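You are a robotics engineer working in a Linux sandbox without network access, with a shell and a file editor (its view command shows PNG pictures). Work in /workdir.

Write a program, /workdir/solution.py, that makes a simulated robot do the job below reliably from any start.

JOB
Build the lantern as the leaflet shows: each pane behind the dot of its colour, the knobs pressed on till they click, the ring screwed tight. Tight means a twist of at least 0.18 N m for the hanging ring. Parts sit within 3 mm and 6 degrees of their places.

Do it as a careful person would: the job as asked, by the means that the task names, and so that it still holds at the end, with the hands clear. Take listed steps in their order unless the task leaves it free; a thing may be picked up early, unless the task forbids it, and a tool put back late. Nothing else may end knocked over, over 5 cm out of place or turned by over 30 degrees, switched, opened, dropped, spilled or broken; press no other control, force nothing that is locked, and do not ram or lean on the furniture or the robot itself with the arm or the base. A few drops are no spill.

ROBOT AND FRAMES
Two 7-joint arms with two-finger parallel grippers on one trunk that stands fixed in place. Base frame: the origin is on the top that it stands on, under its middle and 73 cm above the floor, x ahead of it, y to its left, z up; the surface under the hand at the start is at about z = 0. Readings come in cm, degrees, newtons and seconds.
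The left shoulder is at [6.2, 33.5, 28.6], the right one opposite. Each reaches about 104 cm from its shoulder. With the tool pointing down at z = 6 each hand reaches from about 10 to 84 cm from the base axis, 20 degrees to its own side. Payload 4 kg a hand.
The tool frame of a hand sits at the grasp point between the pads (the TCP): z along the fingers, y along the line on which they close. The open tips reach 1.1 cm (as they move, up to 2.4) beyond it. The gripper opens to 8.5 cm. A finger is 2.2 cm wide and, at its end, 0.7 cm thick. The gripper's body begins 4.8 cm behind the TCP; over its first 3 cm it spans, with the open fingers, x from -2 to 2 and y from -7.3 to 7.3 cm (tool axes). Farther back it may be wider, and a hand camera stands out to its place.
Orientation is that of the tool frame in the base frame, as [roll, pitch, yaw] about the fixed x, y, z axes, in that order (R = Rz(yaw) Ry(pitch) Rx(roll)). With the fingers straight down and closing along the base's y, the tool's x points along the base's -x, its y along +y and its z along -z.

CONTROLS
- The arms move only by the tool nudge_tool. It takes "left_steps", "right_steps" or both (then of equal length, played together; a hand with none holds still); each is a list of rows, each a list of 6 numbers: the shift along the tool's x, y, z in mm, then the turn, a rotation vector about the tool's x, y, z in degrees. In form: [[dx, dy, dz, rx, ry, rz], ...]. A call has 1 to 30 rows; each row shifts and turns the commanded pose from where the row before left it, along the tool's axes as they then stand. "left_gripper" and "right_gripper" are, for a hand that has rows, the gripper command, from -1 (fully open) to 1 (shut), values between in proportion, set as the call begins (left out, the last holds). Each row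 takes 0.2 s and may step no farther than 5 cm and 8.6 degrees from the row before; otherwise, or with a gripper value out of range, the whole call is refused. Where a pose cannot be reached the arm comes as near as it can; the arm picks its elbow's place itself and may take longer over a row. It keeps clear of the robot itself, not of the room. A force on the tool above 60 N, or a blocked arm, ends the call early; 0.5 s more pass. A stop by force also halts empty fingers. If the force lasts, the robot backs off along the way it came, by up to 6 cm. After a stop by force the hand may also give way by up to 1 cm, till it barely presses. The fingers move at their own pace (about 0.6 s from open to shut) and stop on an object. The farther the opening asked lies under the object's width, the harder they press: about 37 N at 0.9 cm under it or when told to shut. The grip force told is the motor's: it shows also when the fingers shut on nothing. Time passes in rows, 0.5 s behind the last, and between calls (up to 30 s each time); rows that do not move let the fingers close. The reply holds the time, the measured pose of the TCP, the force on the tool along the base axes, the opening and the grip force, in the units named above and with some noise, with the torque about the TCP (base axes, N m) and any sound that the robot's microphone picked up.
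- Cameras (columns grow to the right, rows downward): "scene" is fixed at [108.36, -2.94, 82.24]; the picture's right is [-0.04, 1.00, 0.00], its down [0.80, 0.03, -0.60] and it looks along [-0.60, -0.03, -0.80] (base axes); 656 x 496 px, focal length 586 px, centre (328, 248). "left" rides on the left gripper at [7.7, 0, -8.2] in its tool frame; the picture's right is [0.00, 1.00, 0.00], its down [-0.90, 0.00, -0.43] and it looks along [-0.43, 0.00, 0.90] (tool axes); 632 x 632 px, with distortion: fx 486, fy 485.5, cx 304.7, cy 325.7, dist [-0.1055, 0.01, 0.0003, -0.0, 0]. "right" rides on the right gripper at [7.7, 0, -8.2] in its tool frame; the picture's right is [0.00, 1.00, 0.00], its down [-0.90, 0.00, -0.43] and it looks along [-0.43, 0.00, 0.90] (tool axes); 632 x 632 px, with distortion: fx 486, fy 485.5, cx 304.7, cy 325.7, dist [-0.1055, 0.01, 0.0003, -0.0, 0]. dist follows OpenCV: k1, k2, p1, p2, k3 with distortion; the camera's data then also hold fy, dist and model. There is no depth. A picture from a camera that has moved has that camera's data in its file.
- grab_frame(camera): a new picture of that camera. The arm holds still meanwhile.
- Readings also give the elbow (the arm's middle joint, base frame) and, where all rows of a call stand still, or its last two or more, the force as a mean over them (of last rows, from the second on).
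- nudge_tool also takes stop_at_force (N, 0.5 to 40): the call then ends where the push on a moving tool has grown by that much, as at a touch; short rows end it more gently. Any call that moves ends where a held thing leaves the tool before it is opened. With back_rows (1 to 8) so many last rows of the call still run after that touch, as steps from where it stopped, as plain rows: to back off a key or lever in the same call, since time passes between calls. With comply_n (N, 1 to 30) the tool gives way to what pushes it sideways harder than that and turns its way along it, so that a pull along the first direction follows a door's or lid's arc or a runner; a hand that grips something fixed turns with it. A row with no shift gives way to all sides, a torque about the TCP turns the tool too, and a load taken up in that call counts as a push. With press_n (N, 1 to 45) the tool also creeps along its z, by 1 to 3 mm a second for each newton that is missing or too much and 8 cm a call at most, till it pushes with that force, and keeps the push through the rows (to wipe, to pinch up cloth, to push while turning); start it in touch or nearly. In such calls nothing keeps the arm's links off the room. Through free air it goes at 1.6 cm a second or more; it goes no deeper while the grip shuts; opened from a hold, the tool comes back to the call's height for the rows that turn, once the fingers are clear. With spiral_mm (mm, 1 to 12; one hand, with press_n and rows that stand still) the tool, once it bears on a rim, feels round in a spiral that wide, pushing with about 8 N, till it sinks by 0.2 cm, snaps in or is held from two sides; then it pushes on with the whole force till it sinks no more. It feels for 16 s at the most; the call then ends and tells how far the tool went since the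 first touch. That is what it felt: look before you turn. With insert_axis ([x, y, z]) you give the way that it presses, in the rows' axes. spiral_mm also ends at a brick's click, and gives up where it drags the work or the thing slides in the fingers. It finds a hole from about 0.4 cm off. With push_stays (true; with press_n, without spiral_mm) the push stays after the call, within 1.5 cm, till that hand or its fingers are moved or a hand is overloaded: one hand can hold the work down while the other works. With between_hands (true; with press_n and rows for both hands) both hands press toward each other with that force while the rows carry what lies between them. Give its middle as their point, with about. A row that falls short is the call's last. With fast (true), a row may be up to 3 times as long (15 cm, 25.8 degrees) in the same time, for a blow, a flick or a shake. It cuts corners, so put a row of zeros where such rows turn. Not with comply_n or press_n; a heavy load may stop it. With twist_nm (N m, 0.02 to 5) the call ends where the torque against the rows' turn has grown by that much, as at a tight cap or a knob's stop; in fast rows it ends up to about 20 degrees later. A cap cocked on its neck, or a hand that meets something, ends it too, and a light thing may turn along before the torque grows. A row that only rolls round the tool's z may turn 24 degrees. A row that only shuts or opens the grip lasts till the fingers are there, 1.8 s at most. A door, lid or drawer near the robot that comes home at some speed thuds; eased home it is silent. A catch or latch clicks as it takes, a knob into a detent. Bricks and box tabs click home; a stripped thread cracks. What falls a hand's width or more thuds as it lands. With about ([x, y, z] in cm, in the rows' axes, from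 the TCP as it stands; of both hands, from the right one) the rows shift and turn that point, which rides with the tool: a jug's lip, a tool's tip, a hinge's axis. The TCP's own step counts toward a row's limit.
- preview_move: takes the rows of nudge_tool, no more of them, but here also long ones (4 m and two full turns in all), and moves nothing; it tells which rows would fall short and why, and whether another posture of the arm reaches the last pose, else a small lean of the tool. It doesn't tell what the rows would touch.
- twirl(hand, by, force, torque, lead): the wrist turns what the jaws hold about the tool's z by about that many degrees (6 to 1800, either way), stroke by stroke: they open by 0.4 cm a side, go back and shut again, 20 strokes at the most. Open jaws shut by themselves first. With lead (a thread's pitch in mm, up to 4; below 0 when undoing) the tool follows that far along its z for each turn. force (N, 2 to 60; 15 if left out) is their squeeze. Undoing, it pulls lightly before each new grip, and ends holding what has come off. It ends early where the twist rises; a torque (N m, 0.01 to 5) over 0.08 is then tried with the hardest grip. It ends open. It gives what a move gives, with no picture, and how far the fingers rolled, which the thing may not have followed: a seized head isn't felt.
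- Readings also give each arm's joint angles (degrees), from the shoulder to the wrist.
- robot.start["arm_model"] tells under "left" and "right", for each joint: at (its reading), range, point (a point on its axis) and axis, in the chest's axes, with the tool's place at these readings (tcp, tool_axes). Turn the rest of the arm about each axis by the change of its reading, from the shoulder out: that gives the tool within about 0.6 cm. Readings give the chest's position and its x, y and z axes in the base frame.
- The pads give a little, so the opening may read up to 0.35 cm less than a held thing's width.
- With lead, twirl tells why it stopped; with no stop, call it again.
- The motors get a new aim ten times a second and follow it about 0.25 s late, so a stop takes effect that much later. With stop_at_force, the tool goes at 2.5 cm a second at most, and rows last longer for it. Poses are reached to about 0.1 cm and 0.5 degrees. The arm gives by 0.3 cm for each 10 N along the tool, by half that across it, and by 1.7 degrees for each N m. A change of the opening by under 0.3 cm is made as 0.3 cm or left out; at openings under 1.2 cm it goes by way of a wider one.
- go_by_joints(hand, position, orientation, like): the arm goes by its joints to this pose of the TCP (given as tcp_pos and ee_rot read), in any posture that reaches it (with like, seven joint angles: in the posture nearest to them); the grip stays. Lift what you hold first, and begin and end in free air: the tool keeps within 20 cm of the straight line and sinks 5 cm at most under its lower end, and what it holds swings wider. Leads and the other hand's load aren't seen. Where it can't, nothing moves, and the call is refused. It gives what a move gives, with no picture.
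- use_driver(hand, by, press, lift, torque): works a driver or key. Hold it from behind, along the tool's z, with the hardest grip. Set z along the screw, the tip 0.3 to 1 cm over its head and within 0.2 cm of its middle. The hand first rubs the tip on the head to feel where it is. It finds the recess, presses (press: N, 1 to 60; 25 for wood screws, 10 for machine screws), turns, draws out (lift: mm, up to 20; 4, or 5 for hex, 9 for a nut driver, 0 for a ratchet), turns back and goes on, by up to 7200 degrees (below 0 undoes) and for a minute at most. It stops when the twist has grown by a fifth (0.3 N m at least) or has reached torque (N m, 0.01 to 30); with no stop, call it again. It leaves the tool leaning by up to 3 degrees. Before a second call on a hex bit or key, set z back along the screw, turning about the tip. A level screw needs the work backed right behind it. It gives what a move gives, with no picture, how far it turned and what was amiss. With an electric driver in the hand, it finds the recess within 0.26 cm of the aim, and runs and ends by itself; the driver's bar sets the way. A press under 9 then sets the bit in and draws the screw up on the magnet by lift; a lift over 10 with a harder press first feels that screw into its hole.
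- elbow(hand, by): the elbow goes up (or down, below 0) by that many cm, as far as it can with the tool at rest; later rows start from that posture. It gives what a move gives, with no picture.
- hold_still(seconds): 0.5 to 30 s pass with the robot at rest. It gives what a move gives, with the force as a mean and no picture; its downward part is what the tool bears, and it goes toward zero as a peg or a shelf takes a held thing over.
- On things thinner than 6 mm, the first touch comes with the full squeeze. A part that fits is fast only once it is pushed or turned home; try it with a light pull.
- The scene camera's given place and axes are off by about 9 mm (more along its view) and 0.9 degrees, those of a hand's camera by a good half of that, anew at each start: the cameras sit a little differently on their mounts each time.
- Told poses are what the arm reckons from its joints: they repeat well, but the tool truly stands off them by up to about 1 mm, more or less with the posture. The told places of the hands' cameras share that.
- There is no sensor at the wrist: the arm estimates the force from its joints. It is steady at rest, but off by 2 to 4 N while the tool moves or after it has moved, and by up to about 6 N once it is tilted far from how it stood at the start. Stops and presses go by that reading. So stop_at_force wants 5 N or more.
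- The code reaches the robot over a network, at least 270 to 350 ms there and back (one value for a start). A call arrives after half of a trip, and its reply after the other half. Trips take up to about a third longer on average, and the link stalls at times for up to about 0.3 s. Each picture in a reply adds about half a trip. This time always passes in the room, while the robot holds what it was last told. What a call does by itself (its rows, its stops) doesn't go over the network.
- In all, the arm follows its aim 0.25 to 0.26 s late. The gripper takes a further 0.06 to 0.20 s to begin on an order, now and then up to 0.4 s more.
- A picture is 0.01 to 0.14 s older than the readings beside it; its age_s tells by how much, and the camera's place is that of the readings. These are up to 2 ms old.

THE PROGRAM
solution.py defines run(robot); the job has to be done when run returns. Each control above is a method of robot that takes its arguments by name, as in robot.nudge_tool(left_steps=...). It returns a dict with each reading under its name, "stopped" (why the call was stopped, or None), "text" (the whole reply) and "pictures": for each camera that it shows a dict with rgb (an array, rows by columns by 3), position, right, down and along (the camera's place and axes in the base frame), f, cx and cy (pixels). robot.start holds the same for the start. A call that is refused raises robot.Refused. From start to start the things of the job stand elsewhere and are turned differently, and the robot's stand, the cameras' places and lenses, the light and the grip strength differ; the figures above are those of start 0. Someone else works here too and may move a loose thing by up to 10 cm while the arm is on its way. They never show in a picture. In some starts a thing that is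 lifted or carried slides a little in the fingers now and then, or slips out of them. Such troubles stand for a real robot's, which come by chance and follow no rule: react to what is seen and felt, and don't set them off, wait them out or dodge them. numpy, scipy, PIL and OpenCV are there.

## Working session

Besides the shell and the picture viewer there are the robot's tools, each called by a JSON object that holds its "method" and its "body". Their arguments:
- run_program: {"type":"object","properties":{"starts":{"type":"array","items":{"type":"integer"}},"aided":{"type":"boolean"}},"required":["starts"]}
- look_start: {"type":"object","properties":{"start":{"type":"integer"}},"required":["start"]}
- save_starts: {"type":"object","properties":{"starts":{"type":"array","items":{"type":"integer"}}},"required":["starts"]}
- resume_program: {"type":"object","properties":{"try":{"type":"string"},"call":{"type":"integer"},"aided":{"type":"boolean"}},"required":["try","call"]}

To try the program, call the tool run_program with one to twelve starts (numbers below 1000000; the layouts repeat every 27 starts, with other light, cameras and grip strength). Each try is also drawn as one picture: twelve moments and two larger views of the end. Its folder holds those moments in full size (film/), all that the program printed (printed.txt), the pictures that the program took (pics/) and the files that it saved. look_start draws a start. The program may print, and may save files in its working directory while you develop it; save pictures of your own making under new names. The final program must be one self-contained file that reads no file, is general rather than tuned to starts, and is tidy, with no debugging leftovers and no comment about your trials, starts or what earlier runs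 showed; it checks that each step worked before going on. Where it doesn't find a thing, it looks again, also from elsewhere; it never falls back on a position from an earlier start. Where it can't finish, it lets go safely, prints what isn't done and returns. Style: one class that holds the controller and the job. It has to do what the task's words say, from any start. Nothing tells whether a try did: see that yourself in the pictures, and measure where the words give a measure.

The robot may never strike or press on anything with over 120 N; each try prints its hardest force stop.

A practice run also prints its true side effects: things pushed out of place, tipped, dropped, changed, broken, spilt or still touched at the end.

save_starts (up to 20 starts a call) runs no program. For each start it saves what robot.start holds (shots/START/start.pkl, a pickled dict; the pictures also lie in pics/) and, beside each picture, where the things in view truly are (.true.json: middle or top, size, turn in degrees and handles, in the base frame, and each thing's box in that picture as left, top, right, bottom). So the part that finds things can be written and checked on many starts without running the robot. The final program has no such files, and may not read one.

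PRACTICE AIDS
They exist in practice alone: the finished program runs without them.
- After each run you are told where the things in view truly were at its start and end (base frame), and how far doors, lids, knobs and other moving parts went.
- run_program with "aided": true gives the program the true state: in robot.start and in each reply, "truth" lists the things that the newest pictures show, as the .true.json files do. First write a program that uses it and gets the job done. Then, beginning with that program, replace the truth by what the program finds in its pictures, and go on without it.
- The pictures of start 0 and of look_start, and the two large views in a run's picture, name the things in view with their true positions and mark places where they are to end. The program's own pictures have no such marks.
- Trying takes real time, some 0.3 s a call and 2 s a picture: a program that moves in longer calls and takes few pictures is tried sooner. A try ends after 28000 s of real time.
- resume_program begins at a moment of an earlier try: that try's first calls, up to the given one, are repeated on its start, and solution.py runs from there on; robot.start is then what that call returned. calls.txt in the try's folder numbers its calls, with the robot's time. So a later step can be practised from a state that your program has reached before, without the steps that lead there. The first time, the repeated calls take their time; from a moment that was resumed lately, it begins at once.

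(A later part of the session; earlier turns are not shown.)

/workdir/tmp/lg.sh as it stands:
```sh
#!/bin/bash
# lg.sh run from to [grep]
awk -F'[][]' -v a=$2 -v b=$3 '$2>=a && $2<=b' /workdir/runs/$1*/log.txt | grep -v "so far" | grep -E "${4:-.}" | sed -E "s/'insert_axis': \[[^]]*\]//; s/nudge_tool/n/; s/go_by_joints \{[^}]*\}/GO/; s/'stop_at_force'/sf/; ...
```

{"method": "run_program", "body": {"starts": [108,109,110,111,112,113,114,115,116,117,120,121]}}

```text
start 108: the program ran to its end; ended at 1996 s after 754 calls; force stops 0; side effects: none; picture: runs/024_start108/film.png
truly, at the start (base frame, cm): lantern frame middle [43.0, -3.7, 7.6], turned -46.0 degrees; lantern candlestick middle [37.4, 12.7, 4.6], turned -47.0 degrees; drip pan middle [40.7, 22.2, 1.4], turned 143.0 degrees; lantern candle middle [25.4, 18.0, 3.3], turned 104.0 degrees; red lantern pane middle [65.2, -19.0, 6.8], turned 135.0 degrees; yellow lantern pane middle [66.0, -28.0, 6.8], turned 135.0 degrees; green lantern pane middle [67.2, -12.7, 6.8], turned 135.0 degrees; blue lantern pane middle [72.3, -26.0, 6.8], turned 135.0 degrees; red lantern pane middle [57.0, -27.2, 6.8], turned 135.0 degrees; yellow lantern pane middle [74.2, -19.8, 6.8], turned 135.0 degrees; green lantern pane middle [59.0, -20.9, 6.8], turned 135.0 degrees; blue lantern pane middle [64.1, -34.2, 6.8], turned 135.0 degrees; lantern roof middle [14.6, 12.1, 5.0], turned 45.0 degrees; lantern crown middle [31.5, 25.5, 1.7], turned -137.0 degrees; smoke hood middle [24.5, 31.1, 1.4], turned -92.0 degrees; acorn knob middle [69.6, -6.7, 1.9], turned 135.0 degrees
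truly, at the end (base frame, cm): 
[75] candlestick: something is in the way: stopped in row 3 (left hand): the held thi
[234] yellow pane: something is in the way: stopped in row 5 (right hand): the held th
[495] knob: it is not where it was seen before
[754] All parts are fitted.

start 109: the program ran to its end; ended at 1922 s after 717 calls; force stops 0; side effects: none; picture: runs/024_start109/film.png
truly, at the start (base frame, cm): lantern frame middle [48.4, 0.8, 7.6], turned -178.0 degrees; lantern candlestick middle [32.5, 12.0, 4.6], turned -89.0 degrees; drip pan middle [39.6, 20.9, 1.4], turned 135.0 degrees; lantern candle middle [28.8, 15.5, 3.3], turned -133.0 degrees; red lantern pane middle [64.3, -18.2, 6.8], turned 139.0 degrees; yellow lantern pane middle [65.8, -27.1, 6.8], turned 139.0 degrees; green lantern pane middle [65.8, -11.8, 6.8], turned 139.0 degrees; blue lantern pane middle [71.9, -24.7, 6.8], turned 139.0 degrees; red lantern pane middle [56.7, -27.0, 6.8], turned 139.0 degrees; yellow lantern pane middle [73.4, -18.4, 6.8], turned 139.0 degrees; green lantern pane middle [58.2, -20.6, 6.8], turned 139.0 degrees; blue lantern pane middle [64.3, -33.5, 6.8], turned 139.0 degrees; lantern roof middle [15.3, 19.8, 5.0], turned 69.0 degrees; lantern crown middle [18.3, 38.5, 0.9], turned 92.0 degrees; smoke hood middle [32.6, 32.3, 1.4], turned 30.0 degrees; acorn knob middle [67.8, -5.6, 1.9], turned 139.0 degrees
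truly, at the end (base frame, cm): lantern frame middle [48.5, 0.8, 7.6], turned -179.0 degrees; red lantern pane middle [54.2, 3.3, 7.8], turned -66.0 degrees; yellow lantern pane middle [50.7, 6.6, 7.8], turned 159.0 degrees; green lantern pane middle [51.0, -4.8, 7.8], turned 24.0 degrees; blue lantern pane middle [54.3, -1.4, 7.8], turned -111.0 degrees; lantern roof middle [48.5, 0.8, 18.1], turned -179.0 degrees; lantern crown middle [48.4, 0.8, 18.8], turned 111.0 degrees; smoke hood middle [48.4, 0.9, 20.8], turned -82.0 degrees; acorn knob middle [54.3, -4.8, 15.3], turned -15.0 degrees; acorn knob middle [42.9, -5.1, 15.3], turned 148.0 degrees; acorn knob middle [42.6, 6.4, 15.3], turned 155.0 degrees; acorn knob middle [54.0, 6.7, 15.3], turned -175.0 degrees; hanging ring middle [48.5, 0.8, 23.6], turned -123.0 degrees
[717] All parts are fitted.

start 110: the program ran to its end; ended at 1747 s after 669 calls; force stops 0; side effects: none; picture: runs/024_start110/film.png
truly, at the start (base frame, cm): lantern frame middle [47.8, -9.9, 7.6], turned -135.0 degrees; lantern candlestick middle [33.0, 2.6, 1.9], turned 3.0 degrees; drip pan middle [57.8, 11.8, 1.4], turned 90.0 degrees; lantern candle middle [44.8, 13.8, 3.3], turned 163.0 degrees; red lantern pane middle [47.7, -34.5, 6.8], turned 90.0 degrees; yellow lantern pane middle [41.9, -41.5, 6.8], turned 90.0 degrees; green lantern pane middle [53.5, -31.5, 6.8], turned 90.0 degrees; blue lantern pane middle [47.7, -44.5, 6.8], turned 90.0 degrees; red lantern pane middle [36.1, -34.5, 6.8], turned 90.0 degrees; yellow lantern pane middle [53.5, -41.5, 6.8], turned 90.0 degrees; green lantern pane middle [41.9, -31.5, 6.8], turned 90.0 degrees; blue lantern pane middle [36.1, -44.5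, 6.8], turned 90.0 degrees; lantern roof middle [38.8, 33.7, 4.9], turned -52.0 degrees; lantern crown middle [37.6, 17.3, 1.7], turned 123.0 degrees; smoke hood middle [55.6, 31.7, 1.4], turned 174.0 degrees; acorn knob middle [61.3, -29.9, 1.5], turned -144.0 degrees
truly, at the end (base frame, cm): lantern frame middle [47.8, -10.0, 7.6], turned -134.0 degrees; green lantern pane middle [53.6, -12.3, 7.8], turned 68.0 degrees; blue lantern pane middle [53.5, -7.5, 7.8], turned 113.0 degrees; red lantern pane middle [45.6, -15.7, 7.8], turned -22.0 degrees; yellow lantern pane middle [50.2, -15.6, 7.8], turned -157.0 degrees; blue lantern pane middle [42.2, -12.4, 7.8], turned -67.0 degrees; lantern roof middle [47.8, -10.0, 18.1], turned -135.0 degrees; lantern crown middle [47.8, -10.0, 18.8], turned -76.0 degrees; smoke hood middle [47.8, -10.0, 20.8], turned 16.0 degrees; acorn knob middle [47.7, -1.9, 15.3], turned 156.0 degrees; acorn knob middle [47.9, -18.1, 15.3], turned -113.0 degrees; acorn knob middle [39.7, -10.0, 15.3], turned 158.0 degrees; acorn knob middle [55.9, -9.9, 15.3], turned -141.0 degrees; hanging ring middle [47.8, -10.0, 23.6], turned -110.0 degrees; orange t-shirt middle [17.4, -55.8, 3.7], its own corners (two of the hem, then the upper outer ends) [[24.1, -55.6, 0.8], [18.5, -56.0, 0.8], [14.1, -46.3, 0.7], [22.8, -63.5, 0.7]], the middle of its top edge [7.0, -54.7, 0.8], 21% lying open; small wash basket middle [17.0, -54.8, 3.3], turned 90.0 degrees
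[668] All parts are fitted.

start 111: the program ran to its end; ended at 1923 s after 731 calls; force stops 0; side effects: none; picture: runs/024_start111/film.png
truly, at the start (base frame, cm): lantern frame middle [45.1, -10.4, 7.6], turned -14.0 degrees; lantern candlestick middle [48.7, 7.4, 4.6], turned 76.0 degrees; drip pan middle [57.9, 13.2, 1.4], turned -104.0 degrees; lantern candle middle [43.1, 9.8, 3.3], turned 95.0 degrees; red lantern pane middle [47.6, -34.4, 6.8], turned 88.0 degrees; yellow lantern pane middle [41.6, -41.1, 6.8], turned 88.0 degrees; green lantern pane middle [53.5, -31.6, 6.8], turned 88.0 degrees; blue lantern pane middle [47.3, -44.3, 6.8], turned 88.0 degrees; red lantern pane middle [36.0, -33.9, 6.8], turned 88.0 degrees; yellow lantern pane middle [53.2, -41.6, 6.8], turned 88.0 degrees; green lantern pane middle [41.9, -31.1, 6.8], turned 88.0 degrees; blue lantern pane middle [35.7, -43.9, 6.8], turned 88.0 degrees; lantern roof middle [40.8, 31.3, 5.0], turned 35.0 degrees; lantern crown middle [61.4, 21.4, 1.6], turned -10.0 degrees; smoke hood middle [60.5, 32.6, 1.3], turned -148.0 degrees; acorn knob middle [58.7, -28.4, 1.5], turned -115.0 degrees
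truly, at the end (base frame, cm): lantern frame middle [45.1, -10.4, 7.6], turned -15.0 degrees; red lantern pane middle [51.2, -9.6, 7.8], turned 97.0 degrees; yellow lantern pane middle [41.3, -15.3, 7.8], turned -37.0 degrees; green lantern pane middle [45.9, -16.6, 7.8], turned -173.0 degrees; red lantern pane middle [38.9, -11.2, 7.8], turned -82.0 degrees; blue lantern pane middle [50.0, -14.2, 7.8], turned -128.0 degrees; lantern roof middle [45.1, -10.4, 18.1], turned -16.0 degrees; lantern crown middle [45.1, -10.4, 18.8], turned -73.0 degrees; smoke hood middle [45.1, -10.4, 20.8], turned 175.0 degrees; acorn knob middle [41.0, -3.4, 15.3], turned 141.0 degrees; acorn knob middle [49.1, -17.4, 15.3], turned 132.0 degrees; acorn knob middle [38.1, -14.5, 15.3], turned 60.0 degrees; acorn knob middle [52.1, -6.3, 15.3], turned -111.0 degrees; hanging ring middle [45.1, -10.4, 23.6], turned 70.0 degrees; orange t-shirt middle [17.4, -55.8, 3.7], its own corners (two of the hem, then the upper outer ends) [[24.1, -55.6, 0.8], [18.5, -56.0, 0.8], [14.1, -46.3, 0.7], [22.9, -63.5, 0.7]], the middle of its top edge [7.1, -54.7, 0.8], 21% lying open; small wash basket middle [17.0, -54.8, 3.3], turned 90.0 degrees
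[731] All parts are fitted.

start 112: the program ran to its end; ended at 1651 s after 648 calls; force stops 0; side effects: none; picture: runs/024_start112/film.png
truly, at the start (base frame, cm): lantern frame middle [52.4, -10.0, 7.6], turned 28.0 degrees; lantern candlestick middle [50.5, 9.4, 4.6], turned 153.0 degrees; drip pan middle [60.1, 9.7, 1.4], turned 93.0 degrees; lantern candle middle [45.4, 8.2, 3.3], turned 93.0 degrees; red lantern pane middle [47.7, -34.5, 6.8], turned 90.0 degrees; yellow lantern pane middle [41.9, -41.5, 6.8], turned 90.0 degrees; green lantern pane middle [53.5, -31.5, 6.8], turned 90.0 degrees; blue lantern pane middle [47.7, -44.5, 6.8], turned 90.0 degrees; red lantern pane middle [36.1, -34.5, 6.8], turned 90.0 degrees; yellow lantern pane middle [53.5, -41.5, 6.8], turned 90.0 degrees; green lantern pane middle [41.9, -31.5, 6.8], turned 90.0 degrees; blue lantern pane middle [36.1, -44.5, 6.8], turned 90.0 degrees; lantern roof middle [42.7, 31.7, 4.9], turned -81.0 degrees; lantern crown middle [57.7, 39.3, 0.9], turned -15.0 degrees; smoke hood middle [60.8, 19.7, 1.4], turned 68.0 degrees; acorn knob middle [59.5, -29.0, 1.9], turned 90.0 degrees
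truly, at the end (base frame, cm): lantern frame middle [44.8, -5.8, 7.6], turned 32.0 degrees; red lantern pane middle [41.3, -10.9, 7.8], turned 145.0 degrees; red lantern pane middle [48.4, -0.8, 7.8], turned -35.0 degrees; yellow lantern pane middle [43.7, 0.2, 7.8], turned -170.0 degrees; blue lantern pane middle [50.9, -4.7, 7.8], turned 100.0 degrees; lantern roof middle [44.8, -5.8, 18.1], turned 32.0 degrees; lantern crown middle [44.8, -5.8, 18.8], turned 69.0 degrees; smoke hood middle [44.8, -5.9, 20.8], turned 46.0 degrees; acorn knob middle [36.9, -4.0, 15.3], turned -170.0 degrees; acorn knob middle [43.1, -13.7, 15.3], turned 114.0 degrees; acorn knob middle [52.7, -7.6, 15.3], turned -35.0 degrees; acorn knob middle [46.6, 2.1, 15.3], turned -63.0 degrees; hanging ring middle [44.8, -5.8, 23.6], turned 62.0 degrees; orange t-shirt middle [17.4, -55.8, 3.7], its own corners (two of the hem, then the upper outer ends) [[24.1, -55.6, 0.8], [18.5, -56.0, 0.8], [14.1, -46.3, 0.7], [22.9, -63.5, 0.7]], the middle of its top edge [7.1, -54.7, 0.8], 21% lying open; small wash basket middle [17.0, -54.8, 3.3], turned 90.0 degrees
[648] All parts are fitted.

start 113: the program ran to its end; ended at 1756 s after 669 calls; force stops 0; side effects: none; picture: runs/024_start113/film.png
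truly, at the start (base frame, cm): lantern frame middle [44.9, -10.8, 7.6], turned 63.0 degrees; lantern candlestick middle [45.4, 10.9, 4.6], turned -2.0 degrees; drip pan middle [56.8, 10.4, 1.4], turned 88.0 degrees; lantern candle middle [40.1, 12.5, 3.3], turned -42.0 degrees; red lantern pane middle [47.7, -34.5, 6.8], turned 90.0 degrees; yellow lantern pane middle [41.9, -41.5, 6.8], turned 90.0 degrees; green lantern pane middle [53.5, -31.5, 6.8], turned 90.0 degrees; blue lantern pane middle [47.7, -44.5, 6.8], turned 90.0 degrees; red lantern pane middle [36.1, -34.5, 6.8], turned 90.0 degrees; yellow lantern pane middle [53.5, -41.5, 6.8], turned 90.0 degrees; green lantern pane middle [41.9, -31.5, 6.8], turned 90.0 degrees; blue lantern pane middle [36.1, -44.5, 6.8], turned 90.0 degrees; lantern roof middle [38.4, 29.2, 5.0], turned -85.0 degrees; lantern crown middle [57.9, 39.3, 0.9], turned -41.0 degrees; smoke hood middle [54.7, 24.7, 1.4], turned 44.0 degrees; acorn knob middle [61.4, -27.4, 1.6], turned 108.0 degrees
truly, at the end (base frame, cm): lantern frame middle [45.0, -10.8, 7.6], turned 63.0 degrees; red lantern pane middle [44.5, -16.9, 7.8], turned 176.0 degrees; yellow lantern pane middle [49.1, -15.5, 7.8], turned 40.0 degrees; green lantern pane middle [51.1, -11.3, 7.8], turned -95.0 degrees; blue lantern pane middle [40.2, -14.8, 7.8], turned -49.0 degrees; lantern roof middle [45.0, -10.8, 18.1], turned -28.0 degrees; lantern crown middle [45.0, -10.8, 18.8], turned 168.0 degrees; smoke hood middle [44.9, -10.8, 20.8], turned -141.0 degrees; acorn knob middle [47.5, -18.5, 15.3], turned -19.0 degrees; acorn knob middle [52.7, -8.3, 15.3], turned 124.0 degrees; acorn knob middle [42.4, -3.1, 15.3], turned -62.0 degrees; acorn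 knob middle [37.2, -13.3, 15.3], turned -79.0 degrees; hanging ring middle [45.0, -10.8, 23.6], turned -117.0 degrees; orange t-shirt middle [17.4, -55.8, 3.7], its own corners (two of the hem, then the upper outer ends) [[24.1, -55.6, 0.8], [18.5, -56.0, 0.8], [14.1, -46.3, 0.7], [22.8, -63.5, 0.7]], the middle of its top edge [7.0, -54.7, 0.8], 21% lying open; small wash basket middle [17.0, -54.8, 3.3], turned 90.0 degrees
[408] knob: it is not where it was seen before
[669] All parts are fitted.

start 114: the program ran to its end; ended at 2123 s after 783 calls; force stops 0; side effects: none; picture: runs/024_start114/film.png
truly, at the start (base frame, cm): lantern frame middle [46.5, -6.9, 7.6], turned 122.0 degrees; lantern candlestick middle [33.6, 15.8, 4.6], turned 10.0 degrees; drip pan middle [37.9, 21.1, 1.4], turned 135.0 degrees; lantern candle middle [33.4, 6.8, 1.0], turned -135.0 degrees; red lantern pane middle [64.9, -19.3, 6.8], turned 135.0 degrees; yellow lantern pane middle [65.8, -28.4, 6.8], turned 135.0 degrees; green lantern pane middle [66.9, -13.1, 6.8], turned 135.0 degrees; blue lantern pane middle [72.0, -26.4, 6.8], turned 135.0 degrees; red lantern pane middle [56.7, -27.5, 6.8], turned 135.0 degrees; yellow lantern pane middle [74.0, -20.1, 6.8], turned 135.0 degrees; green lantern pane middle [58.7, -21.3, 6.8], turned 135.0 degrees; blue lantern pane middle [63.8, -34.6, 6.8], turned 135.0 degrees; lantern roof middle [16.7, 20.1, 5.0], turned 25.0 degrees; lantern crown middle [31.8, 27.3, 1.7], turned 135.0 degrees; smoke hood middle [29.1, 34.6, 1.4], turned 133.0 degrees; acorn knob middle [69.4, -7.1, 1.9], turned 135.0 degrees
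truly, at the end (base frame, cm): lantern frame middle [46.7, -6.7, 7.6], turned 120.0 degrees; red lantern pane middle [41.8, -2.9, 7.8], turned -128.0 degrees; yellow lantern pane middle [52.8, -5.9, 7.8], turned 97.0 degrees; green lantern pane middle [50.5, -1.8, 7.8], turned 142.0 degrees; blue lantern pane middle [47.5, -12.8, 7.8], turned -173.0 degrees; red lantern pane middle [51.6, -10.4, 7.8], turned -128.0 degrees; yellow lantern pane middle [40.6, -7.5, 7.8], turned 97.0 degrees; green lantern pane middle [42.9, -11.5, 7.8], turned -38.0 degrees; blue lantern pane middle [45.9, -0.6, 7.8], turned -173.0 degrees; lantern roof middle [46.7, -6.7, 18.1], turned -151.0 degrees; lantern crown middle [46.6, -6.7, 18.8], turned -120.0 degrees; smoke hood middle [46.7, -6.6, 20.8], turned -173.0 degrees; acorn knob middle [38.9, -4.5, 15.3], turned -34.0 degrees; acorn knob middle [44.5, -14.5, 15.3], turned -118.0 degrees; acorn knob middle [54.5, -8.8, 15.3], turned -143.0 degrees; acorn knob middle [48.8, 1.2, 15.3], turned 87.0 degrees
[214] blue pane: something is in the way: stopped in row 3 (right hand): the held thin
[375] roof: it is out of reach
[634] ring: the fingers missed it
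[639] ring: it is out of reach
[782] All parts are fitted.

start 115: the program ran to its end; ended at 1752 s after 683 calls; force stops 0; side effects: none; picture: runs/024_start115/film.png
truly, at the start (base frame, cm): lantern frame middle [51.1, -0.9, 7.6], turned -35.0 degrees; lantern candlestick middle [33.0, 11.9, 4.6], turned -22.0 degrees; drip pan middle [41.5, 16.5, 1.4], turned 124.0 degrees; lantern candle middle [29.6, 7.7, 3.3], turned 124.0 degrees; red lantern pane middle [65.5, -18.4, 6.8], turned 136.0 degrees; yellow lantern pane middle [66.4, -27.4, 6.8], turned 136.0 degrees; green lantern pane middle [67.4, -12.2, 6.8], turned 136.0 degrees; blue lantern pane middle [72.6, -25.4, 6.8], turned 136.0 degrees; red lantern pane middle [57.3, -26.7, 6.8], turned 136.0 degrees; yellow lantern pane middle [74.5, -19.2, 6.8], turned 136.0 degrees; green lantern pane middle [59.3, -20.4, 6.8], turned 136.0 degrees; blue lantern pane middle [64.5, -33.7, 6.8], turned 136.0 degrees; lantern roof middle [15.1, 15.2, 5.0], turned 129.0 degrees; lantern crown middle [36.1, 21.5, 1.7], turned 41.0 degrees; smoke hood middle [23.8, 29.3, 1.4], turned 18.0 degrees; acorn knob middle [69.8, -6.1, 1.9], turned 136.0 degrees
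truly, at the end (base frame, cm): lantern frame middle [51.2, -0.9, 7.6], turned -35.0 degrees; red lantern pane middle [57.2, -2.2, 7.8], turned -102.0 degrees; yellow lantern pane middle [56.4, 2.4, 7.8], turned -57.0 degrees; green lantern pane middle [49.8, -6.9, 7.8], turned 168.0 degrees; blue lantern pane middle [54.5, -6.1, 7.8], turned -147.0 degrees; lantern roof middle [51.2, -0.9, 18.1], turned -126.0 degrees; lantern crown middle [51.2, -1.0, 18.8], turned 157.0 degrees; smoke hood middle [51.2, -1.0, 20.8], turned -137.0 degrees; acorn knob middle [52.6, -8.9, 15.3], turned -57.0 degrees; acorn knob middle [49.7, 7.0, 15.3], turned 124.0 degrees; acorn knob middle [43.2, -2.4, 15.3], turned 89.0 degrees; acorn knob middle [59.1, 0.5, 15.3], turned 108.0 degrees; hanging ring middle [51.2, -0.9, 23.6], turned -108.0 degrees; lantern leaflet middle [27.2, -24.3, 13.3], turned 136.0 degrees
[358] knob: it is not where it was seen before
[683] All parts are fitted.

start 116: the program ran to its end; ended at 1775 s after 673 calls; force stops 0; side effects: none; picture: runs/024_start116/film.png
truly, at the start (base frame, cm): lantern frame middle [47.1, -8.1, 7.6], turned 101.0 degrees; lantern candlestick middle [49.2, 10.4, 4.6], turned 114.0 degrees; drip pan middle [58.3, 13.7, 1.4], turned 91.0 degrees; lantern candle middle [44.5, 16.4, 3.3], turned 171.0 degrees; red lantern pane middle [47.7, -34.5, 6.8], turned 90.0 degrees; yellow lantern pane middle [41.9, -41.5, 6.8], turned 90.0 degrees; green lantern pane middle [53.5, -31.5, 6.8], turned 90.0 degrees; blue lantern pane middle [47.7, -44.5, 6.8], turned 90.0 degrees; red lantern pane middle [36.1, -34.5, 6.8], turned 90.0 degrees; yellow lantern pane middle [53.5, -41.5, 6.8],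 turned 90.0 degrees; green lantern pane middle [41.9, -31.5, 6.8], turned 90.0 degrees; blue lantern pane middle [36.1, -44.5, 6.8], turned 90.0 degrees; lantern roof middle [41.3, 34.2, 5.0], turned -35.0 degrees; lantern crown middle [59.7, 29.2, 1.7], turned -75.0 degrees; smoke hood middle [56.6, 37.5, 1.1], turned 170.0 degrees; acorn knob middle [59.5, -29.0, 1.9], turned 90.0 degrees
truly, at the end (base frame, cm): lantern frame middle [47.1, -8.1, 7.6], turned 101.0 degrees; yellow lantern pane middle [53.2, -9.2, 7.8], turned -101.0 degrees; green lantern pane middle [52.2, -4.6, 7.8], turned -56.0 degrees; blue lantern pane middle [45.9, -14.1, 7.8], turned -11.0 degrees; red lantern pane middle [50.6, -13.1, 7.8], turned 34.0 degrees; blue lantern pane middle [48.3, -2.0, 7.8], turned -11.0 degrees; lantern roof middle [47.1, -8.1, 18.1], turned -79.0 degrees; lantern crown middle [47.2, -8.1, 18.8], turned -124.0 degrees; smoke hood middle [47.2, -8.0, 20.8], turned 164.0 degrees; acorn knob middle [42.6, -14.8, 15.3], turned 124.0 degrees; acorn knob middle [51.6, -1.3, 15.3], turned -108.0 degrees; acorn knob middle [53.9, -12.6, 15.3], turned -176.0 degrees; hanging ring middle [47.1, -8.1, 23.6], turned 146.0 degrees; orange t-shirt middle [17.4, -55.8, 3.7], its own corners (two of the hem, then the upper outer ends) [[24.1, -55.6, 0.8], [18.5, -56.0, 0.8], [14.1, -46.3, 0.7], [22.8, -63.5, 0.7]], the middle of its top edge [7.0, -54.7, 0.8], 21% lying open; small wash basket middle [17.0, -54.8, 3.3], turned 90.0 degrees
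[67] candlestick: it is not where it was seen before
[672] All parts are fitted.

start 117: the program ran to its end; ended at 2051 s after 756 calls; force stops 0; side effects: none; picture: runs/024_start117/film.png
truly, at the start (base frame, cm): lantern frame middle [44.5, -2.4, 7.6], turned -32.0 degrees; lantern candlestick middle [36.9, 13.4, 4.6], turned 13.0 degrees; drip pan middle [39.6, 20.9, 1.4], turned 135.0 degrees; lantern candle middle [31.5, 21.1, 3.3], turned -13.0 degrees; red lantern pane middle [65.2, -19.0, 6.8], turned 135.0 degrees; yellow lantern pane middle [66.0, -28.0, 6.8], turned 135.0 degrees; green lantern pane middle [67.2, -12.7, 6.8], turned 135.0 degrees; blue lantern pane middle [72.3, -26.0, 6.8], turned 135.0 degrees; red lantern pane middle [57.0, -27.2, 6.8], turned 135.0 degrees; yellow lantern pane middle [74.2, -19.8, 6.8], turned 135.0 degrees; green lantern pane middle [59.0, -20.9, 6.8], turned 135.0 degrees; blue lantern pane middle [64.1, -34.2, 6.8], turned 135.0 degrees; lantern roof middle [13.8, 14.1, 5.0], turned -133.0 degrees; lantern crown middle [21.9, 26.6, 1.7], turned 108.0 degrees; smoke hood middle [29.1, 34.6, 1.4], turned -26.0 degrees; acorn knob middle [69.6, -6.7, 1.9], turned 135.0 degrees
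truly, at the end (base frame, cm): lantern frame middle [44.5, -2.4, 7.6], turned -32.0 degrees; yellow lantern pane middle [39.5, -6.1, 7.8], turned -54.0 degrees; green lantern pane middle [45.5, 3.7, 7.8], turned 171.0 degrees; red lantern pane middle [50.6, -3.4, 7.8], turned 81.0 degrees; yellow lantern pane middle [49.6, 1.1, 7.8], turned -54.0 degrees; blue lantern pane middle [48.1, -7.5, 7.8], turned -144.0 degrees; lantern roof middle [44.5, -2.4, 18.1], turned 147.0 degrees; lantern crown middle [44.5, -2.5, 18.8], turned -24.0 degrees; smoke hood middle [44.4, -2.5, 20.8], turned -174.0 degrees; acorn knob middle [46.3, -10.3, 15.3], turned -57.0 degrees; acorn knob middle [36.6, -4.2, 15.3], turned 163.0 degrees; acorn knob middle [52.4, -0.6, 15.3], turned -126.0 degrees; acorn knob middle [42.7, 5.5, 15.3], turned 122.0 degrees; hanging ring middle [44.5, -2.4, 23.6], turned -98.0 degrees
[98] drip pan: the fingers missed it
[102] drip pan: it is not where it was seen before
[581] crown: a swing was cut short: stopped (left hand): the held thing left the tool;
[756] All parts are fitted.

start 120: the program ran to its end; ended at 1784 s after 685 calls; force stops 0; side effects: none; picture: runs/024_start120/film.png
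truly, at the start (base frame, cm): lantern frame middle [48.0, -5.5, 7.6], turned 4.0 degrees; lantern candlestick middle [48.8, 17.2, 4.6], turned -7.0 degrees; drip pan middle [58.7, 12.1, 1.4], turned -3.0 degrees; lantern candle middle [44.3, 9.5, 3.3], turned -73.0 degrees; red lantern pane middle [47.7, -34.5, 6.8], turned 90.0 degrees; yellow lantern pane middle [41.9, -41.5, 6.8], turned 90.0 degrees; green lantern pane middle [53.5, -31.5, 6.8], turned 90.0 degrees; blue lantern pane middle [47.7, -44.5, 6.8], turned 90.0 degrees; red lantern pane middle [36.1, -34.5, 6.8], turned 90.0 degrees; yellow lantern pane middle [53.5, -41.5, 6.8], turned 90.0 degrees; green lantern pane middle [41.9, -31.5, 6.8], turned 90.0 degrees; blue lantern pane middle [36.1, -44.5, 6.8], turned 90.0 degrees; lantern roof middle [35.0, 31.8, 4.9], turned -159.0 degrees; lantern crown middle [37.6, 18.1, 1.7], turned -64.0 degrees; smoke hood middle [53.7, 34.9, 1.4], turned -157.0 degrees; acorn knob middle [59.5, -29.0, 1.9], turned 90.0 degrees
truly, at the end (base frame, cm): lantern frame middle [48.0, -5.5, 7.6], turned 4.0 degrees; red lantern pane middle [53.6, -2.7, 7.8], turned 116.0 degrees; yellow lantern pane middle [50.1, 0.3, 7.8], turned -19.0 degrees; green lantern pane middle [50.8, -11.0, 7.8], turned -154.0 degrees; yellow lantern pane middle [46.1, -11.4, 7.8], turned -19.0 degrees; blue lantern pane middle [53.9, -7.5, 7.8], turned 70.0 degrees; lantern roof middle [48.0, -5.5, 18.1], turned -87.0 degrees; lantern crown middle [48.0, -5.6, 18.8], turned -32.0 degrees; smoke hood middle [48.1, -5.6, 20.8], turned 3.0 degrees; acorn knob middle [42.6, -11.6, 15.3], turned 115.0 degrees; acorn knob middle [54.1, -10.8, 15.3], turned 174.0 degrees; acorn knob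 middle [53.4, 0.6, 15.3], turned -111.0 degrees; acorn knob middle [41.9, -0.1, 15.3], turned -60.0 degrees; hanging ring middle [48.0, -5.5, 23.6], turned 134.0 degrees; orange t-shirt middle [17.4, -55.8, 3.7], its own corners (two of the hem, then the upper outer ends) [[24.1, -55.6, 0.8], [18.5, -56.0, 0.8], [14.1, -46.3, 0.7], [22.8, -63.5, 0.7]], the middle of its top edge [7.0, -54.7, 0.8], 21% lying open; small wash basket middle [17.0, -54.8, 3.3], turned 90.0 degrees
[684] All parts are fitted.

start 121: the program ran to its end; ended at 4940 s after 2186 calls; force stops 0; side effects: none; picture: runs/024_start121/film.png
truly, at the start (base frame, cm): lantern frame middle [45.5, -2.4, 7.6], turned 168.0 degrees; lantern candlestick middle [30.1, 17.5, 4.6], turned 21.0 degrees; drip pan middle [39.6, 20.9, 1.4], turned 135.0 degrees; lantern candle middle [29.6, 10.0, 3.3], turned 135.0 degrees; red lantern pane middle [65.2, -19.0, 6.8], turned 135.0 degrees; yellow lantern pane middle [66.0, -28.0, 6.8], turned 135.0 degrees; green lantern pane middle [67.2, -12.7, 6.8], turned 135.0 degrees; blue lantern pane middle [72.3, -26.0, 6.8], turned 135.0 degrees; red lantern pane middle [57.0, -27.2, 6.8], turned 135.0 degrees; yellow lantern pane middle [74.2, -19.8, 6.8], turned 135.0 degrees; green lantern pane middle [59.0, -20.9, 6.8], turned 135.0 degrees; blue lantern pane middle [64.1, -34.2, 6.8], turned 135.0 degrees; lantern roof middle [11.7, 16.8, 5.0], turned -136.0 degrees; lantern crown middle [26.7, 24.4, 1.7], turned 28.0 degrees; smoke hood middle [21.4, 29.1, 1.4], turned -150.0 degrees; acorn knob middle [69.6, -6.7, 1.9], turned 135.0 degrees
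truly, at the end (base frame, cm): lantern frame middle [45.5, -2.4, 7.6], turned 168.0 degrees; yellow lantern pane middle [49.1, 2.7, 7.8], turned 145.0 degrees; green lantern pane middle [46.6, -8.5, 7.8], turned -170.0 degrees; blue lantern pane middle [40.5, 1.1, 7.8], turned -125.0 degrees; red lantern pane middle [51.6, -1.3, 7.8], turned -80.0 degrees; green lantern pane middle [44.5, 3.6, 7.8], turned -170.0 degrees; blue lantern pane middle [50.7, -5.9, 7.8], turned 55.0 degrees; lantern roof middle [45.5, -2.4, 18.1], turned -13.0 degrees; lantern crown middle [26.7, 24.4, 1.7], turned 28.0 degrees; smoke hood middle [21.4, 29.1, 1.4], turned -150.0 degrees; acorn knob middle [37.6, -0.7, 2.9], turned 73.0 degrees; acorn knob middle [41.1, 4.4, 15.3], turned 172.0 degrees; acorn knob middle [53.5, -4.2, 2.9], turned -152.0 degrees; acorn knob middle [43.9, -10.5, 2.9], turned -53.0 degrees; hanging ring middle [25.3, 5.8, 3.0], turned 135.0 degrees
[505] knob: it does not sit right
[538] knob: it does not sit right
[586] knob: it is nowhere to be seen
[635] knob: it is nowhere to be seen
[667] knob: it does not sit right
[715] knob: it is nowhere to be seen
[764] knob: it is nowhere to be seen
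[813] knob: it is nowhere to be seen
[862] knob: it is nowhere to be seen
[911] knob: it is nowhere to be seen
[960] knob: it is nowhere to be seen
[1009] knob: it is nowhere to be seen
[1058] knob: it is nowhere to be seen
[1107] knob: it is nowhere to be seen
[1156] knob: it is nowhere to be seen
[1205] knob: it is nowhere to be seen
[1254] knob: it is nowhere to be seen
[1303] knob: it is nowhere to be seen
[1352] knob: it is nowhere to be seen
[1401] knob: it is nowhere to be seen
[1450] knob: it is nowhere to be seen
[1499] knob: it is nowhere to be seen
[1548] knob: it is nowhere to be seen
[1597] knob: it is nowhere to be seen
[1646] knob: it is nowhere to be seen
[1695] knob: it is nowhere to be seen
[1744] knob: it is nowhere to be seen
[1793] knob: it is nowhere to be seen
[1842] knob: it is nowhere to be seen
[1891] knob: it is nowhere to be seen
[1940] knob: it is nowhere to be seen
[1989] knob: it is nowhere to be seen
[2038] knob: it is nowhere to be seen
[2087] knob: it is nowhere to be seen
[2136] knob: it is nowhere to be seen
[2185] knob: it is nowhere to be seen
[2186] Not fitted: knob, knob, knob, crown, smoke hood, ring.
```

```bash
cd /workdir; W=230 bash tmp/lg.sh 024_start121 340 510 "= |PRINT|TEXT|fit#|sf: 7|press" | cut -c1-200 | head -120
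```

```text
[340] fit#416 roof v[340] q 0.65 d [-0. 0.02 0. ] [-0. -0. -0.1] -> (45.49 -2.41 16.15 tilt 0.4 yaw 168.3 ax -56)
[340] fit#417 roof v[340] q 0.68 d [ 0.01 -0. 0.04] [0. 0.3 0. ] -> (45.49 -2.41 16.11 tilt 0.6 yaw 168.2 ax -83)
[340] fit#418 frame v[337 340] q 0.74 d [-0.01 -0.01 0.02] [ 0.1 -0. -0.3] -> (45.48 -2.42 0.02 tilt 0.2 yaw 168.0 ax -96)
[341] = aim 
[342] = slide_on roof short [ 0.01 -0. -0.06] 
[345] fit#419 frame v[345] q 0.72 d [-0.01 0. -0.1 ] [0. 0.1 0.1] -> (45.48 -2.42 -0.10 tilt 0.1 yaw 168.1 ax -8)
[345] fit#420 roof v[345] q 0.64 d [ 0. -0.01 0.04] [ 0.3 -0.2 -0.1] -> (45.50 -2.43 13.83 tilt 0.4 yaw 167.7 ax -116)
[345] = sits roof True (45.50 -2.43 13.83 tilt 0.4 yaw 167.7 ax -116) q 0.64 views 1 off [ 0. -0.01 0.04] 
[345] = install roof 
[345] = plan knob None 
[345] = plan knob None 
[345] = plan knob None 
[345] = plan knob None 
[345] = plan knob cost 1.79 right h 0.95 hold [-0.92 0. 1.93] axis [0.97 0. 0.26] 
[351] fit#421 knob v[351] q 0.82 d [-0.01 -0.05 -0. ] [-0. 0. -0.1] -> (73.82 -11.88 1.53 tilt 90.0 yaw 107.7 ax 18)
[351] fit#422 knob v[351] q 0.82 d [-0. -0.01 -0. ] [-0. 0. -0.] -> (73.82 -11.90 1.55 tilt 90.0 yaw 107.7 ax 18)
[356] fit#423 knob v[351 356] q 0.92 d [-0.03 -0.02 -0.06] [-2.8 -6.8 -1.4] -> (73.79 -11.91 1.49 tilt 84.3 yaw 106.1 ax 17)
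[356] fit#424 knob v[351 356] q 0.92 d [-0.01 -0.01 0.01] [ 0. -0. 0.2] -> (73.78 -11.92 1.56 tilt 90.0 yaw 106.8 ax 17)
[359] = clasp knob width 1.48 hold [-0.89 -0. 1.89] 
[360] = take knob width 1.48 hold [-0.89 -0. 1.89] 
[365] fit#425 knob v[365] q 0.71 d [0. 0.02 0. ] [ 0. 0. -0.3] -> (50.80 14.21 3.64 tilt 90.1 yaw -101.9 ax 168)
[365] fit#426 knob v[365] q 0.78 d [-0.07 -0. 0.15] [ 0. 0.8 -0.1] -> (50.82 14.20 3.47 tilt 89.3 yaw -101.8 ax 168)
[367] = slide_on knob short [-0.01 -0.02 0.12] 
[369] = set_down 
[369] = install knob 
[369] = plan knob None 
[369] = plan knob cost 3.88 right h 0.95 hold [-0.08 0. 2.85] axis [-0.71 0. -0.71] 
[375] fit#427 knob v[375] q 0.81 d [ 0.01 -0.02 0. ] [0. 0. 0.] -> (50.72 14.14 0.65 tilt 90.0 yaw -102.2 ax 168)
[375] fit#428 knob v[375] q 0.81 d [ 0. 0.03 -0. ] [0. 0. 0.2] -> (50.72 14.17 0.75 tilt 90.0 yaw -102.0 ax 168)
[380] fit#429 knob v[375 380] q 0.92 d [-0. -0.05 -0.16] [-0.9 3.8 0.5] -> (50.72 14.12 0.59 tilt 86.5 yaw -101.4 ax 168)
[380] fit#430 knob v[375 380] q 0.91 d [-0.01 0. -0.01] [ 0. 0. -0.2] -> (50.71 14.12 0.74 tilt 90.0 yaw -101.7 ax 168)
[383] = clasp knob width 1.48 hold [-0. 0. 2.87] 
[384] = take knob width 1.48 hold [-0. 0. 2.87] 
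[387] fit#431 knob v[387] q 0.50 d [-0. 0. -0.] [-0. -0. 0.1] -> (44.51 2.00 27.24 tilt 0.2 yaw 55.6 ax -61)
[387] fit#432 knob v[387] q 0.57 d [-0.2 0. 0.24] [-0. -1. 0.] -> (44.76 1.83 27.21 tilt 0.8 yaw 55.5 ax 154)
[387] fit#433 roof v[387] q 0.53 d [ 0.11 -0.07 0.05] [ 0.2 0.1 -0.4] -> (45.60 -2.49 13.93 tilt 0.2 yaw 167.3 ax -73)
[390] fit#434 knob v[390] q 0.60 d [0. 0.03 0. ] [-0. -0. -0.] -> (41.26 4.32 16.24 tilt 0.2 yaw 55.0 ax -43)
[390] fit#435 knob v[390] q 0.63 d [-0.15 -0.01 0.2 ] [ 0. -0.9 0. ] -> (41.46 4.17 16.20 tilt 0.8 yaw 55.0 ax 149)
[390] fit#436 roof v[387 390] q 0.45 d [ 0.01 -0.02 0.04] [ 0.1 0. -0. ] -> (45.61 -2.51 13.92 tilt 0.1 yaw 167.3 ax -63)
[390] fit#437 roof v[387 390] q 0.45 d [ 0.01 -0.11 0.03] [0.1 0.1 2.3] -> (45.61 -2.51 13.91 tilt 0.1 yaw 167.3 ax -55)
[390] fit#438 roof v[387 390] q 0.45 d [ 0.01 -0.11 0.03] [ 0.1 0.1 -2.7] -> (45.61 -2.51 13.91 tilt 0.1 yaw 167.3 ax -64)
[390] fit#439 roof v[387 390] q 0.41 d [-0.39 0.29 0.05] [ 0.1 0. -2.8] -> (45.61 -2.51 13.93 tilt 0.1 yaw 122.2 ax -87)
[390] fit#440 roof v[387 390] q 0.45 d [0.01 0.29 0.04] [0.1 0.1 7.3] -> (45.61 -2.51 13.92 tilt 0.1 yaw 167.3 ax -57)
[391] = aim 
[392] = slide_on knob short [-0.03 0.04 0.15] 
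[395] fit#441 roof v[395] q 0.27 d [ 0.38 -0.29 0.12] [0. 0. 0.1] -> (45.99 -2.80 14.00 tilt 0.0 yaw 167.4 ax -14)
[395] fit#442 roof v[395] q 0.09 d [-0.95 0.44 0.07] [ 0. -0. -1.9] -> (52.65 -9.56 13.95 tilt 0.0 yaw 138.1 ax -110)
[395] fit#443 roof v[395] q 0.10 d [-0.43 0.05 -0.02] [ 0. -0. 1.4] -> (50.77 -7.95 13.86 tilt 0.0 yaw 141.4 ax -138)
[395] fit#444 roof v[395] q 0.10 d [-0.28 -0.25 -0.05] [ 0. -0. -4.4] -> (52.12 -9.45 13.83 tilt 0.0 yaw 130.6 ax -147)
[395] fit#445 roof v[395] q 0.09 d [ 0.07 -0.43 0.02] [ 0. -0. -5.3] -> (54.87 -12.03 13.90 tilt 0.0 yaw 129.7 ax -112)
[395] fit#446 knob v[395] q 0.87 d [ 0.12 -0.05 0.02] [ 0.7 -1. -0.3] -> (41.35 4.26 14.26 tilt 1.2 yaw 54.7 ax -145)
[395] = sits knob True (41.35 4.26 14.26 tilt 1.2 yaw 54.7 ax -145) q 0.87 views 1 off [ 0.12 -0.05 0.02] 
[401] n {'press_n': 24 } t 1016.8 [41.39 4.42 18.75] [179.3 0.2 150.1] F [-4.0 -5.6 23.3] T [0.3 -0.03 -0.2] w 0.0 
[402] n {'press_n': 24 } t 1018.4 [41.39 4.39 18.75] [179.2 0.2 150.1] F [-3.8 -5.3 24.5] T [0.28 0.02 -0.19] w 0.0 
[403] n {'press_n': 24 } t 1020.0 [41.38 4.35 18.72] [178.9 0.3 150.1] F [-1.0 -2.4 23.6] T [0.33 -0.06 -0.21] w 0.0 
[404] n {'press_n': 24 } t 1021.6 [41.24 4.24 18.7] [178.9 0.1 150.1] F [-1.9 -1.5 23.4] T [0.36 0.17 -0.11] w 0.0 
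[404] TEXT heard: snap
[405] = push_home knob clicked True 
[405] = install knob 
[408] fit#447 roof v[408] q 0.75 d [-0.08 0.1 0.03] [0. 0. 0.1] -> (45.53 -2.41 13.91 tilt 0.0 yaw 167.4 ax -70)
[408] = find_lantern 
[408] = plan knob None 
[408] = plan knob None 
[408] = plan knob None 
[408] = plan knob None 
[408] = plan knob cost 2.05 right h 1.07 hold [ 0. -1.07 2.16] axis [-0. 1. 0.] 
[413] fit#448 knob v[413] q 0.81 d [-0.07 -0.06 -0. ] [ 0. -0. 2.2] -> (81.43 -19.49 1.55 tilt 90.0 yaw 13.4 ax -77)
[413] fit#449 knob v[413] q 0.81 d [-0. 0. -0.] [0. 0. 0.] -> (81.43 -19.49 1.55 tilt 90.0 yaw 13.4 ax -77)
[420] fit#450 knob v[413 420] q 0.92 d [ 0.03 -0.02 -0.08] [-4.5 2.6 -1.3] -> (81.45 -19.51 1.47 tilt 86.1 yaw 12.0 ax -78)
[420] fit#451 knob v[413 420] q 0.92 d [-0. 0.01 -0. ] [-0. -0. -0.1] -> (81.45 -19.49 1.55 tilt 90.0 yaw 12.1 ax -78)
[423] = clasp knob width 2.08 hold [ 0.02 -1.07 2.17] 
[424] = take knob width 2.08 hold [ 0.02 -1.07 2.17] 
[430] fit#452 knob v[430] q 0.87 d [0. 0.04 0. ] [-0. 0. 0.2] -> (79.62 -41.34 3.73 tilt 89.7 yaw -48.8 ax -139)
[430] fit#453 knob v[430] q 0.87 d [-0.07 0. 0.11] [-0. -0.3 -0. ] -> (79.59 -41.32 3.61 tilt 89.7 yaw -48.8 ax -139)
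[432] = slide_on knob short [ 0.03 -0.13 0.1 ] 
[434] = set_down 
[434] = install knob 
[434] = plan knob None 
[434] = plan knob None 
[434] = plan knob None 
[434] = plan knob None 
[434] = plan knob cost 1.05 right h 0.95 hold [0.92 0. 2.42] axis [-0.97 0. -0.26] 
[440] fit#454 knob v[440] q 0.82 d [-0. -0.11 0. ] [-0. 0. 0.5] -> (79.65 -41.36 0.65 tilt 90.0 yaw -48.3 ax -138)
[440] fit#455 knob v[440] q 0.81 d [-0. 0. -0.] [-0. 0. 0.1] -> (79.64 -41.36 0.75 tilt 90.0 yaw -48.2 ax -138)
[446] fit#456 knob v[440 446] q 0.92 d [ 0.02 -0.04 -0.22] [ 3.8 5.4 -0.7] -> (79.66 -41.40 0.53 tilt 88.5 yaw -49.0 ax -139)
[446] fit#457 knob v[440 446] q 0.91 d [ 0.01 0.02 -0. ] [ 0. -0. 0.2] -> (79.68 -41.37 0.75 tilt 90.0 yaw -48.6 ax -139)
[449] = clasp knob width 1.48 hold [ 0.96 -0. 2.52] 
[450] = take knob width 1.48 hold [ 0.96 -0. 2.52] 
[455] fit#458 knob v[455] q 0.64 d [-0. 0.04 -0. ] [-0. -0. 0.1] -> (61.79 2.67 3.62 tilt 90.2 yaw 11.0 ax -79)
[455] fit#459 knob v[455] q 0.65 d [-0.1 0. 0.12] [-0. -0.5 0. ] -> (61.81 2.61 3.48 tilt 89.7 yaw 11.0 ax -79)
[457] = slide_on knob short [-0.05 -0.06 0.1 ] 
[459] = set_down 
[459] = install knob 
[459] = plan knob None 
[459] = plan knob cost 3.90 right h 0.95 hold [-0.08 0. 2.85] axis [-0.71 0. -0.71] 
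[465] fit#460 knob v[465] q 0.81 d [-0.03 -0.11 -0. ] [0. 0. 0.3] -> (61.75 2.60 0.65 tilt 90.0 yaw 11.6 ax -78)
[465] fit#461 knob v[465] q 0.81 d [-0.03 0.06 -0. ] [ 0. 0. -0.] -> (61.71 2.66 0.75 tilt 90.0 yaw 11.5 ax -78)
[471] fit#462 knob v[465 471] q 0.92 d [ 0.01 -0. -0.08] [-3. -1.8 -0.4] -> (61.72 2.65 0.67 tilt 86.7 yaw 11.2 ax -79)
[471] fit#463 knob v[465 471] q 0.92 d [ 0. 0. -0.] [-0. -0. -0.1] -> (61.72 2.66 0.75 tilt 90.0 yaw 11.0 ax -79)
[474] = clasp knob width 1.48 hold [-0.07 -0. 2.85] 
[475] = take knob width 1.48 hold [-0.07 -0. 2.85] 
[478] fit#464 knob v[478] q 0.60 d [0. 0.06 0. ] [-0.1 -0. 0. ] -> (49.14 -5.12 27.58 tilt 0.2 yaw -169.1 ax 10)
[478] fit#465 knob v[478] q 0.65 d [-0.15 0. 0.18] [-0. -1.1 0. ] -> (49.09 -4.89 27.56 tilt 1.2 yaw -169.2 ax -67)
[478] fit#466 roof v[478] q 0.65 d [-0.05 0.05 0.07] [-0.3 -0.2 0.1] -> (45.47 -2.37 13.95 tilt 0.3 yaw 167.5 ax 121)
[481] fit#467 knob v[481] q 0.49 d [-0. -0.03 -0. ] [-0. -0. 0.2] -> (49.89 -9.13 16.38 tilt 0.1 yaw -169.7 ax 139)
[481] fit#468 knob v[481] q 0.69 d [-0.24 -0.02 0.22] [ 0. -1.4 0.1] -> (49.85 -8.81 16.40 tilt 1.3 yaw -169.7 ax -81)
[481] fit#469 roof v[478 481] q 0.35 d [ 0.04 -0.07 0.24] [-0.5 -0.2 0.1] -> (45.51 -2.44 14.12 tilt 0.5 yaw 167.6 ax 107)
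[481] fit#470 roof v[478 481] q 0.36 d [ 0.31 -0.45 0.24] [-0.5 -0.2 -2.4] -> (45.51 -2.45 14.12 tilt 0.6 yaw 167.6 ax 111)
[481] fit#471 roof v[478 481] q 0.36 d [-0.09 -0.45 0.24] [-0.5 -0.2 2.5] -> (45.51 -2.45 14.12 tilt 0.5 yaw 167.5 ax 108)
[481] fit#472 roof v[478 481] q 0.35 d [ 0.31 -0.44 0.24] [-0.5 -0.2 -7.4] -> (45.51 -2.44 14.12 tilt 0.5 yaw 167.6 ax 108)
[481] fit#473 roof v[478 481] q 0.35 d [-0.09 -0.85 0.24] [-0.5 -0.2 7.5] -> (45.51 -2.45 14.12 tilt 0.5 yaw 167.5 ax 111)
[484] fit#474 roof v[484] q 0.71 d [ 0.14 -0. 0.02] [-0. -0. -0.2] -> (45.61 -2.37 13.90 tilt 0.0 yaw 167.3 ax 102)
[484] = find_lantern 
[486] fit#475 knob v[486] q 0.42 d [0. 0.03 0. ] [-0. 0. 0.] -> (50.88 -4.96 27.59 tilt 0.0 yaw 167.8 ax 18)
[486] fit#476 knob v[486] q 0.68 d [0.02 0.02 0.12] [-0. -0.6 -0.1] -> (50.87 -4.89 27.49 tilt 0.6 yaw 167.9 ax -107)
[486] fit#477 roof v[486] q 0.62 d [-0.09 0.04 0.01] [-0.3 -0.1 0. ] -> (45.52 -2.33 13.89 tilt 0.3 yaw 167.3 ax 111)
[489] fit#478 knob v[489] q 0.59 d [ 0. -0.04 0. ] [0. 0. 0.1] -> (49.93 -9.10 16.36 tilt 0.2 yaw 167.8 ax 32)
[489] fit#479 knob v[489] q 0.62 d [-0.03 0.01 0.12] [ 0. -0.7 -0.1] -> (49.94 -9.00 16.29 tilt 0.6 yaw 167.8 ax -97)
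[489] fit#480 roof v[486 489] q 0.31 d [ 0.02 -0.1 0.17] [-0.6 -0.3 0.3] -> (45.54 -2.43 14.05 tilt 0.7 yaw 167.6 ax 117)
[489] fit#481 roof v[486 489] q 0.04 d [-0.14 0.19 0.02] [-0. -0.1 2.6] -> (45.06 2.59 13.90 tilt 0.1 yaw -172.4 ax 175)
```

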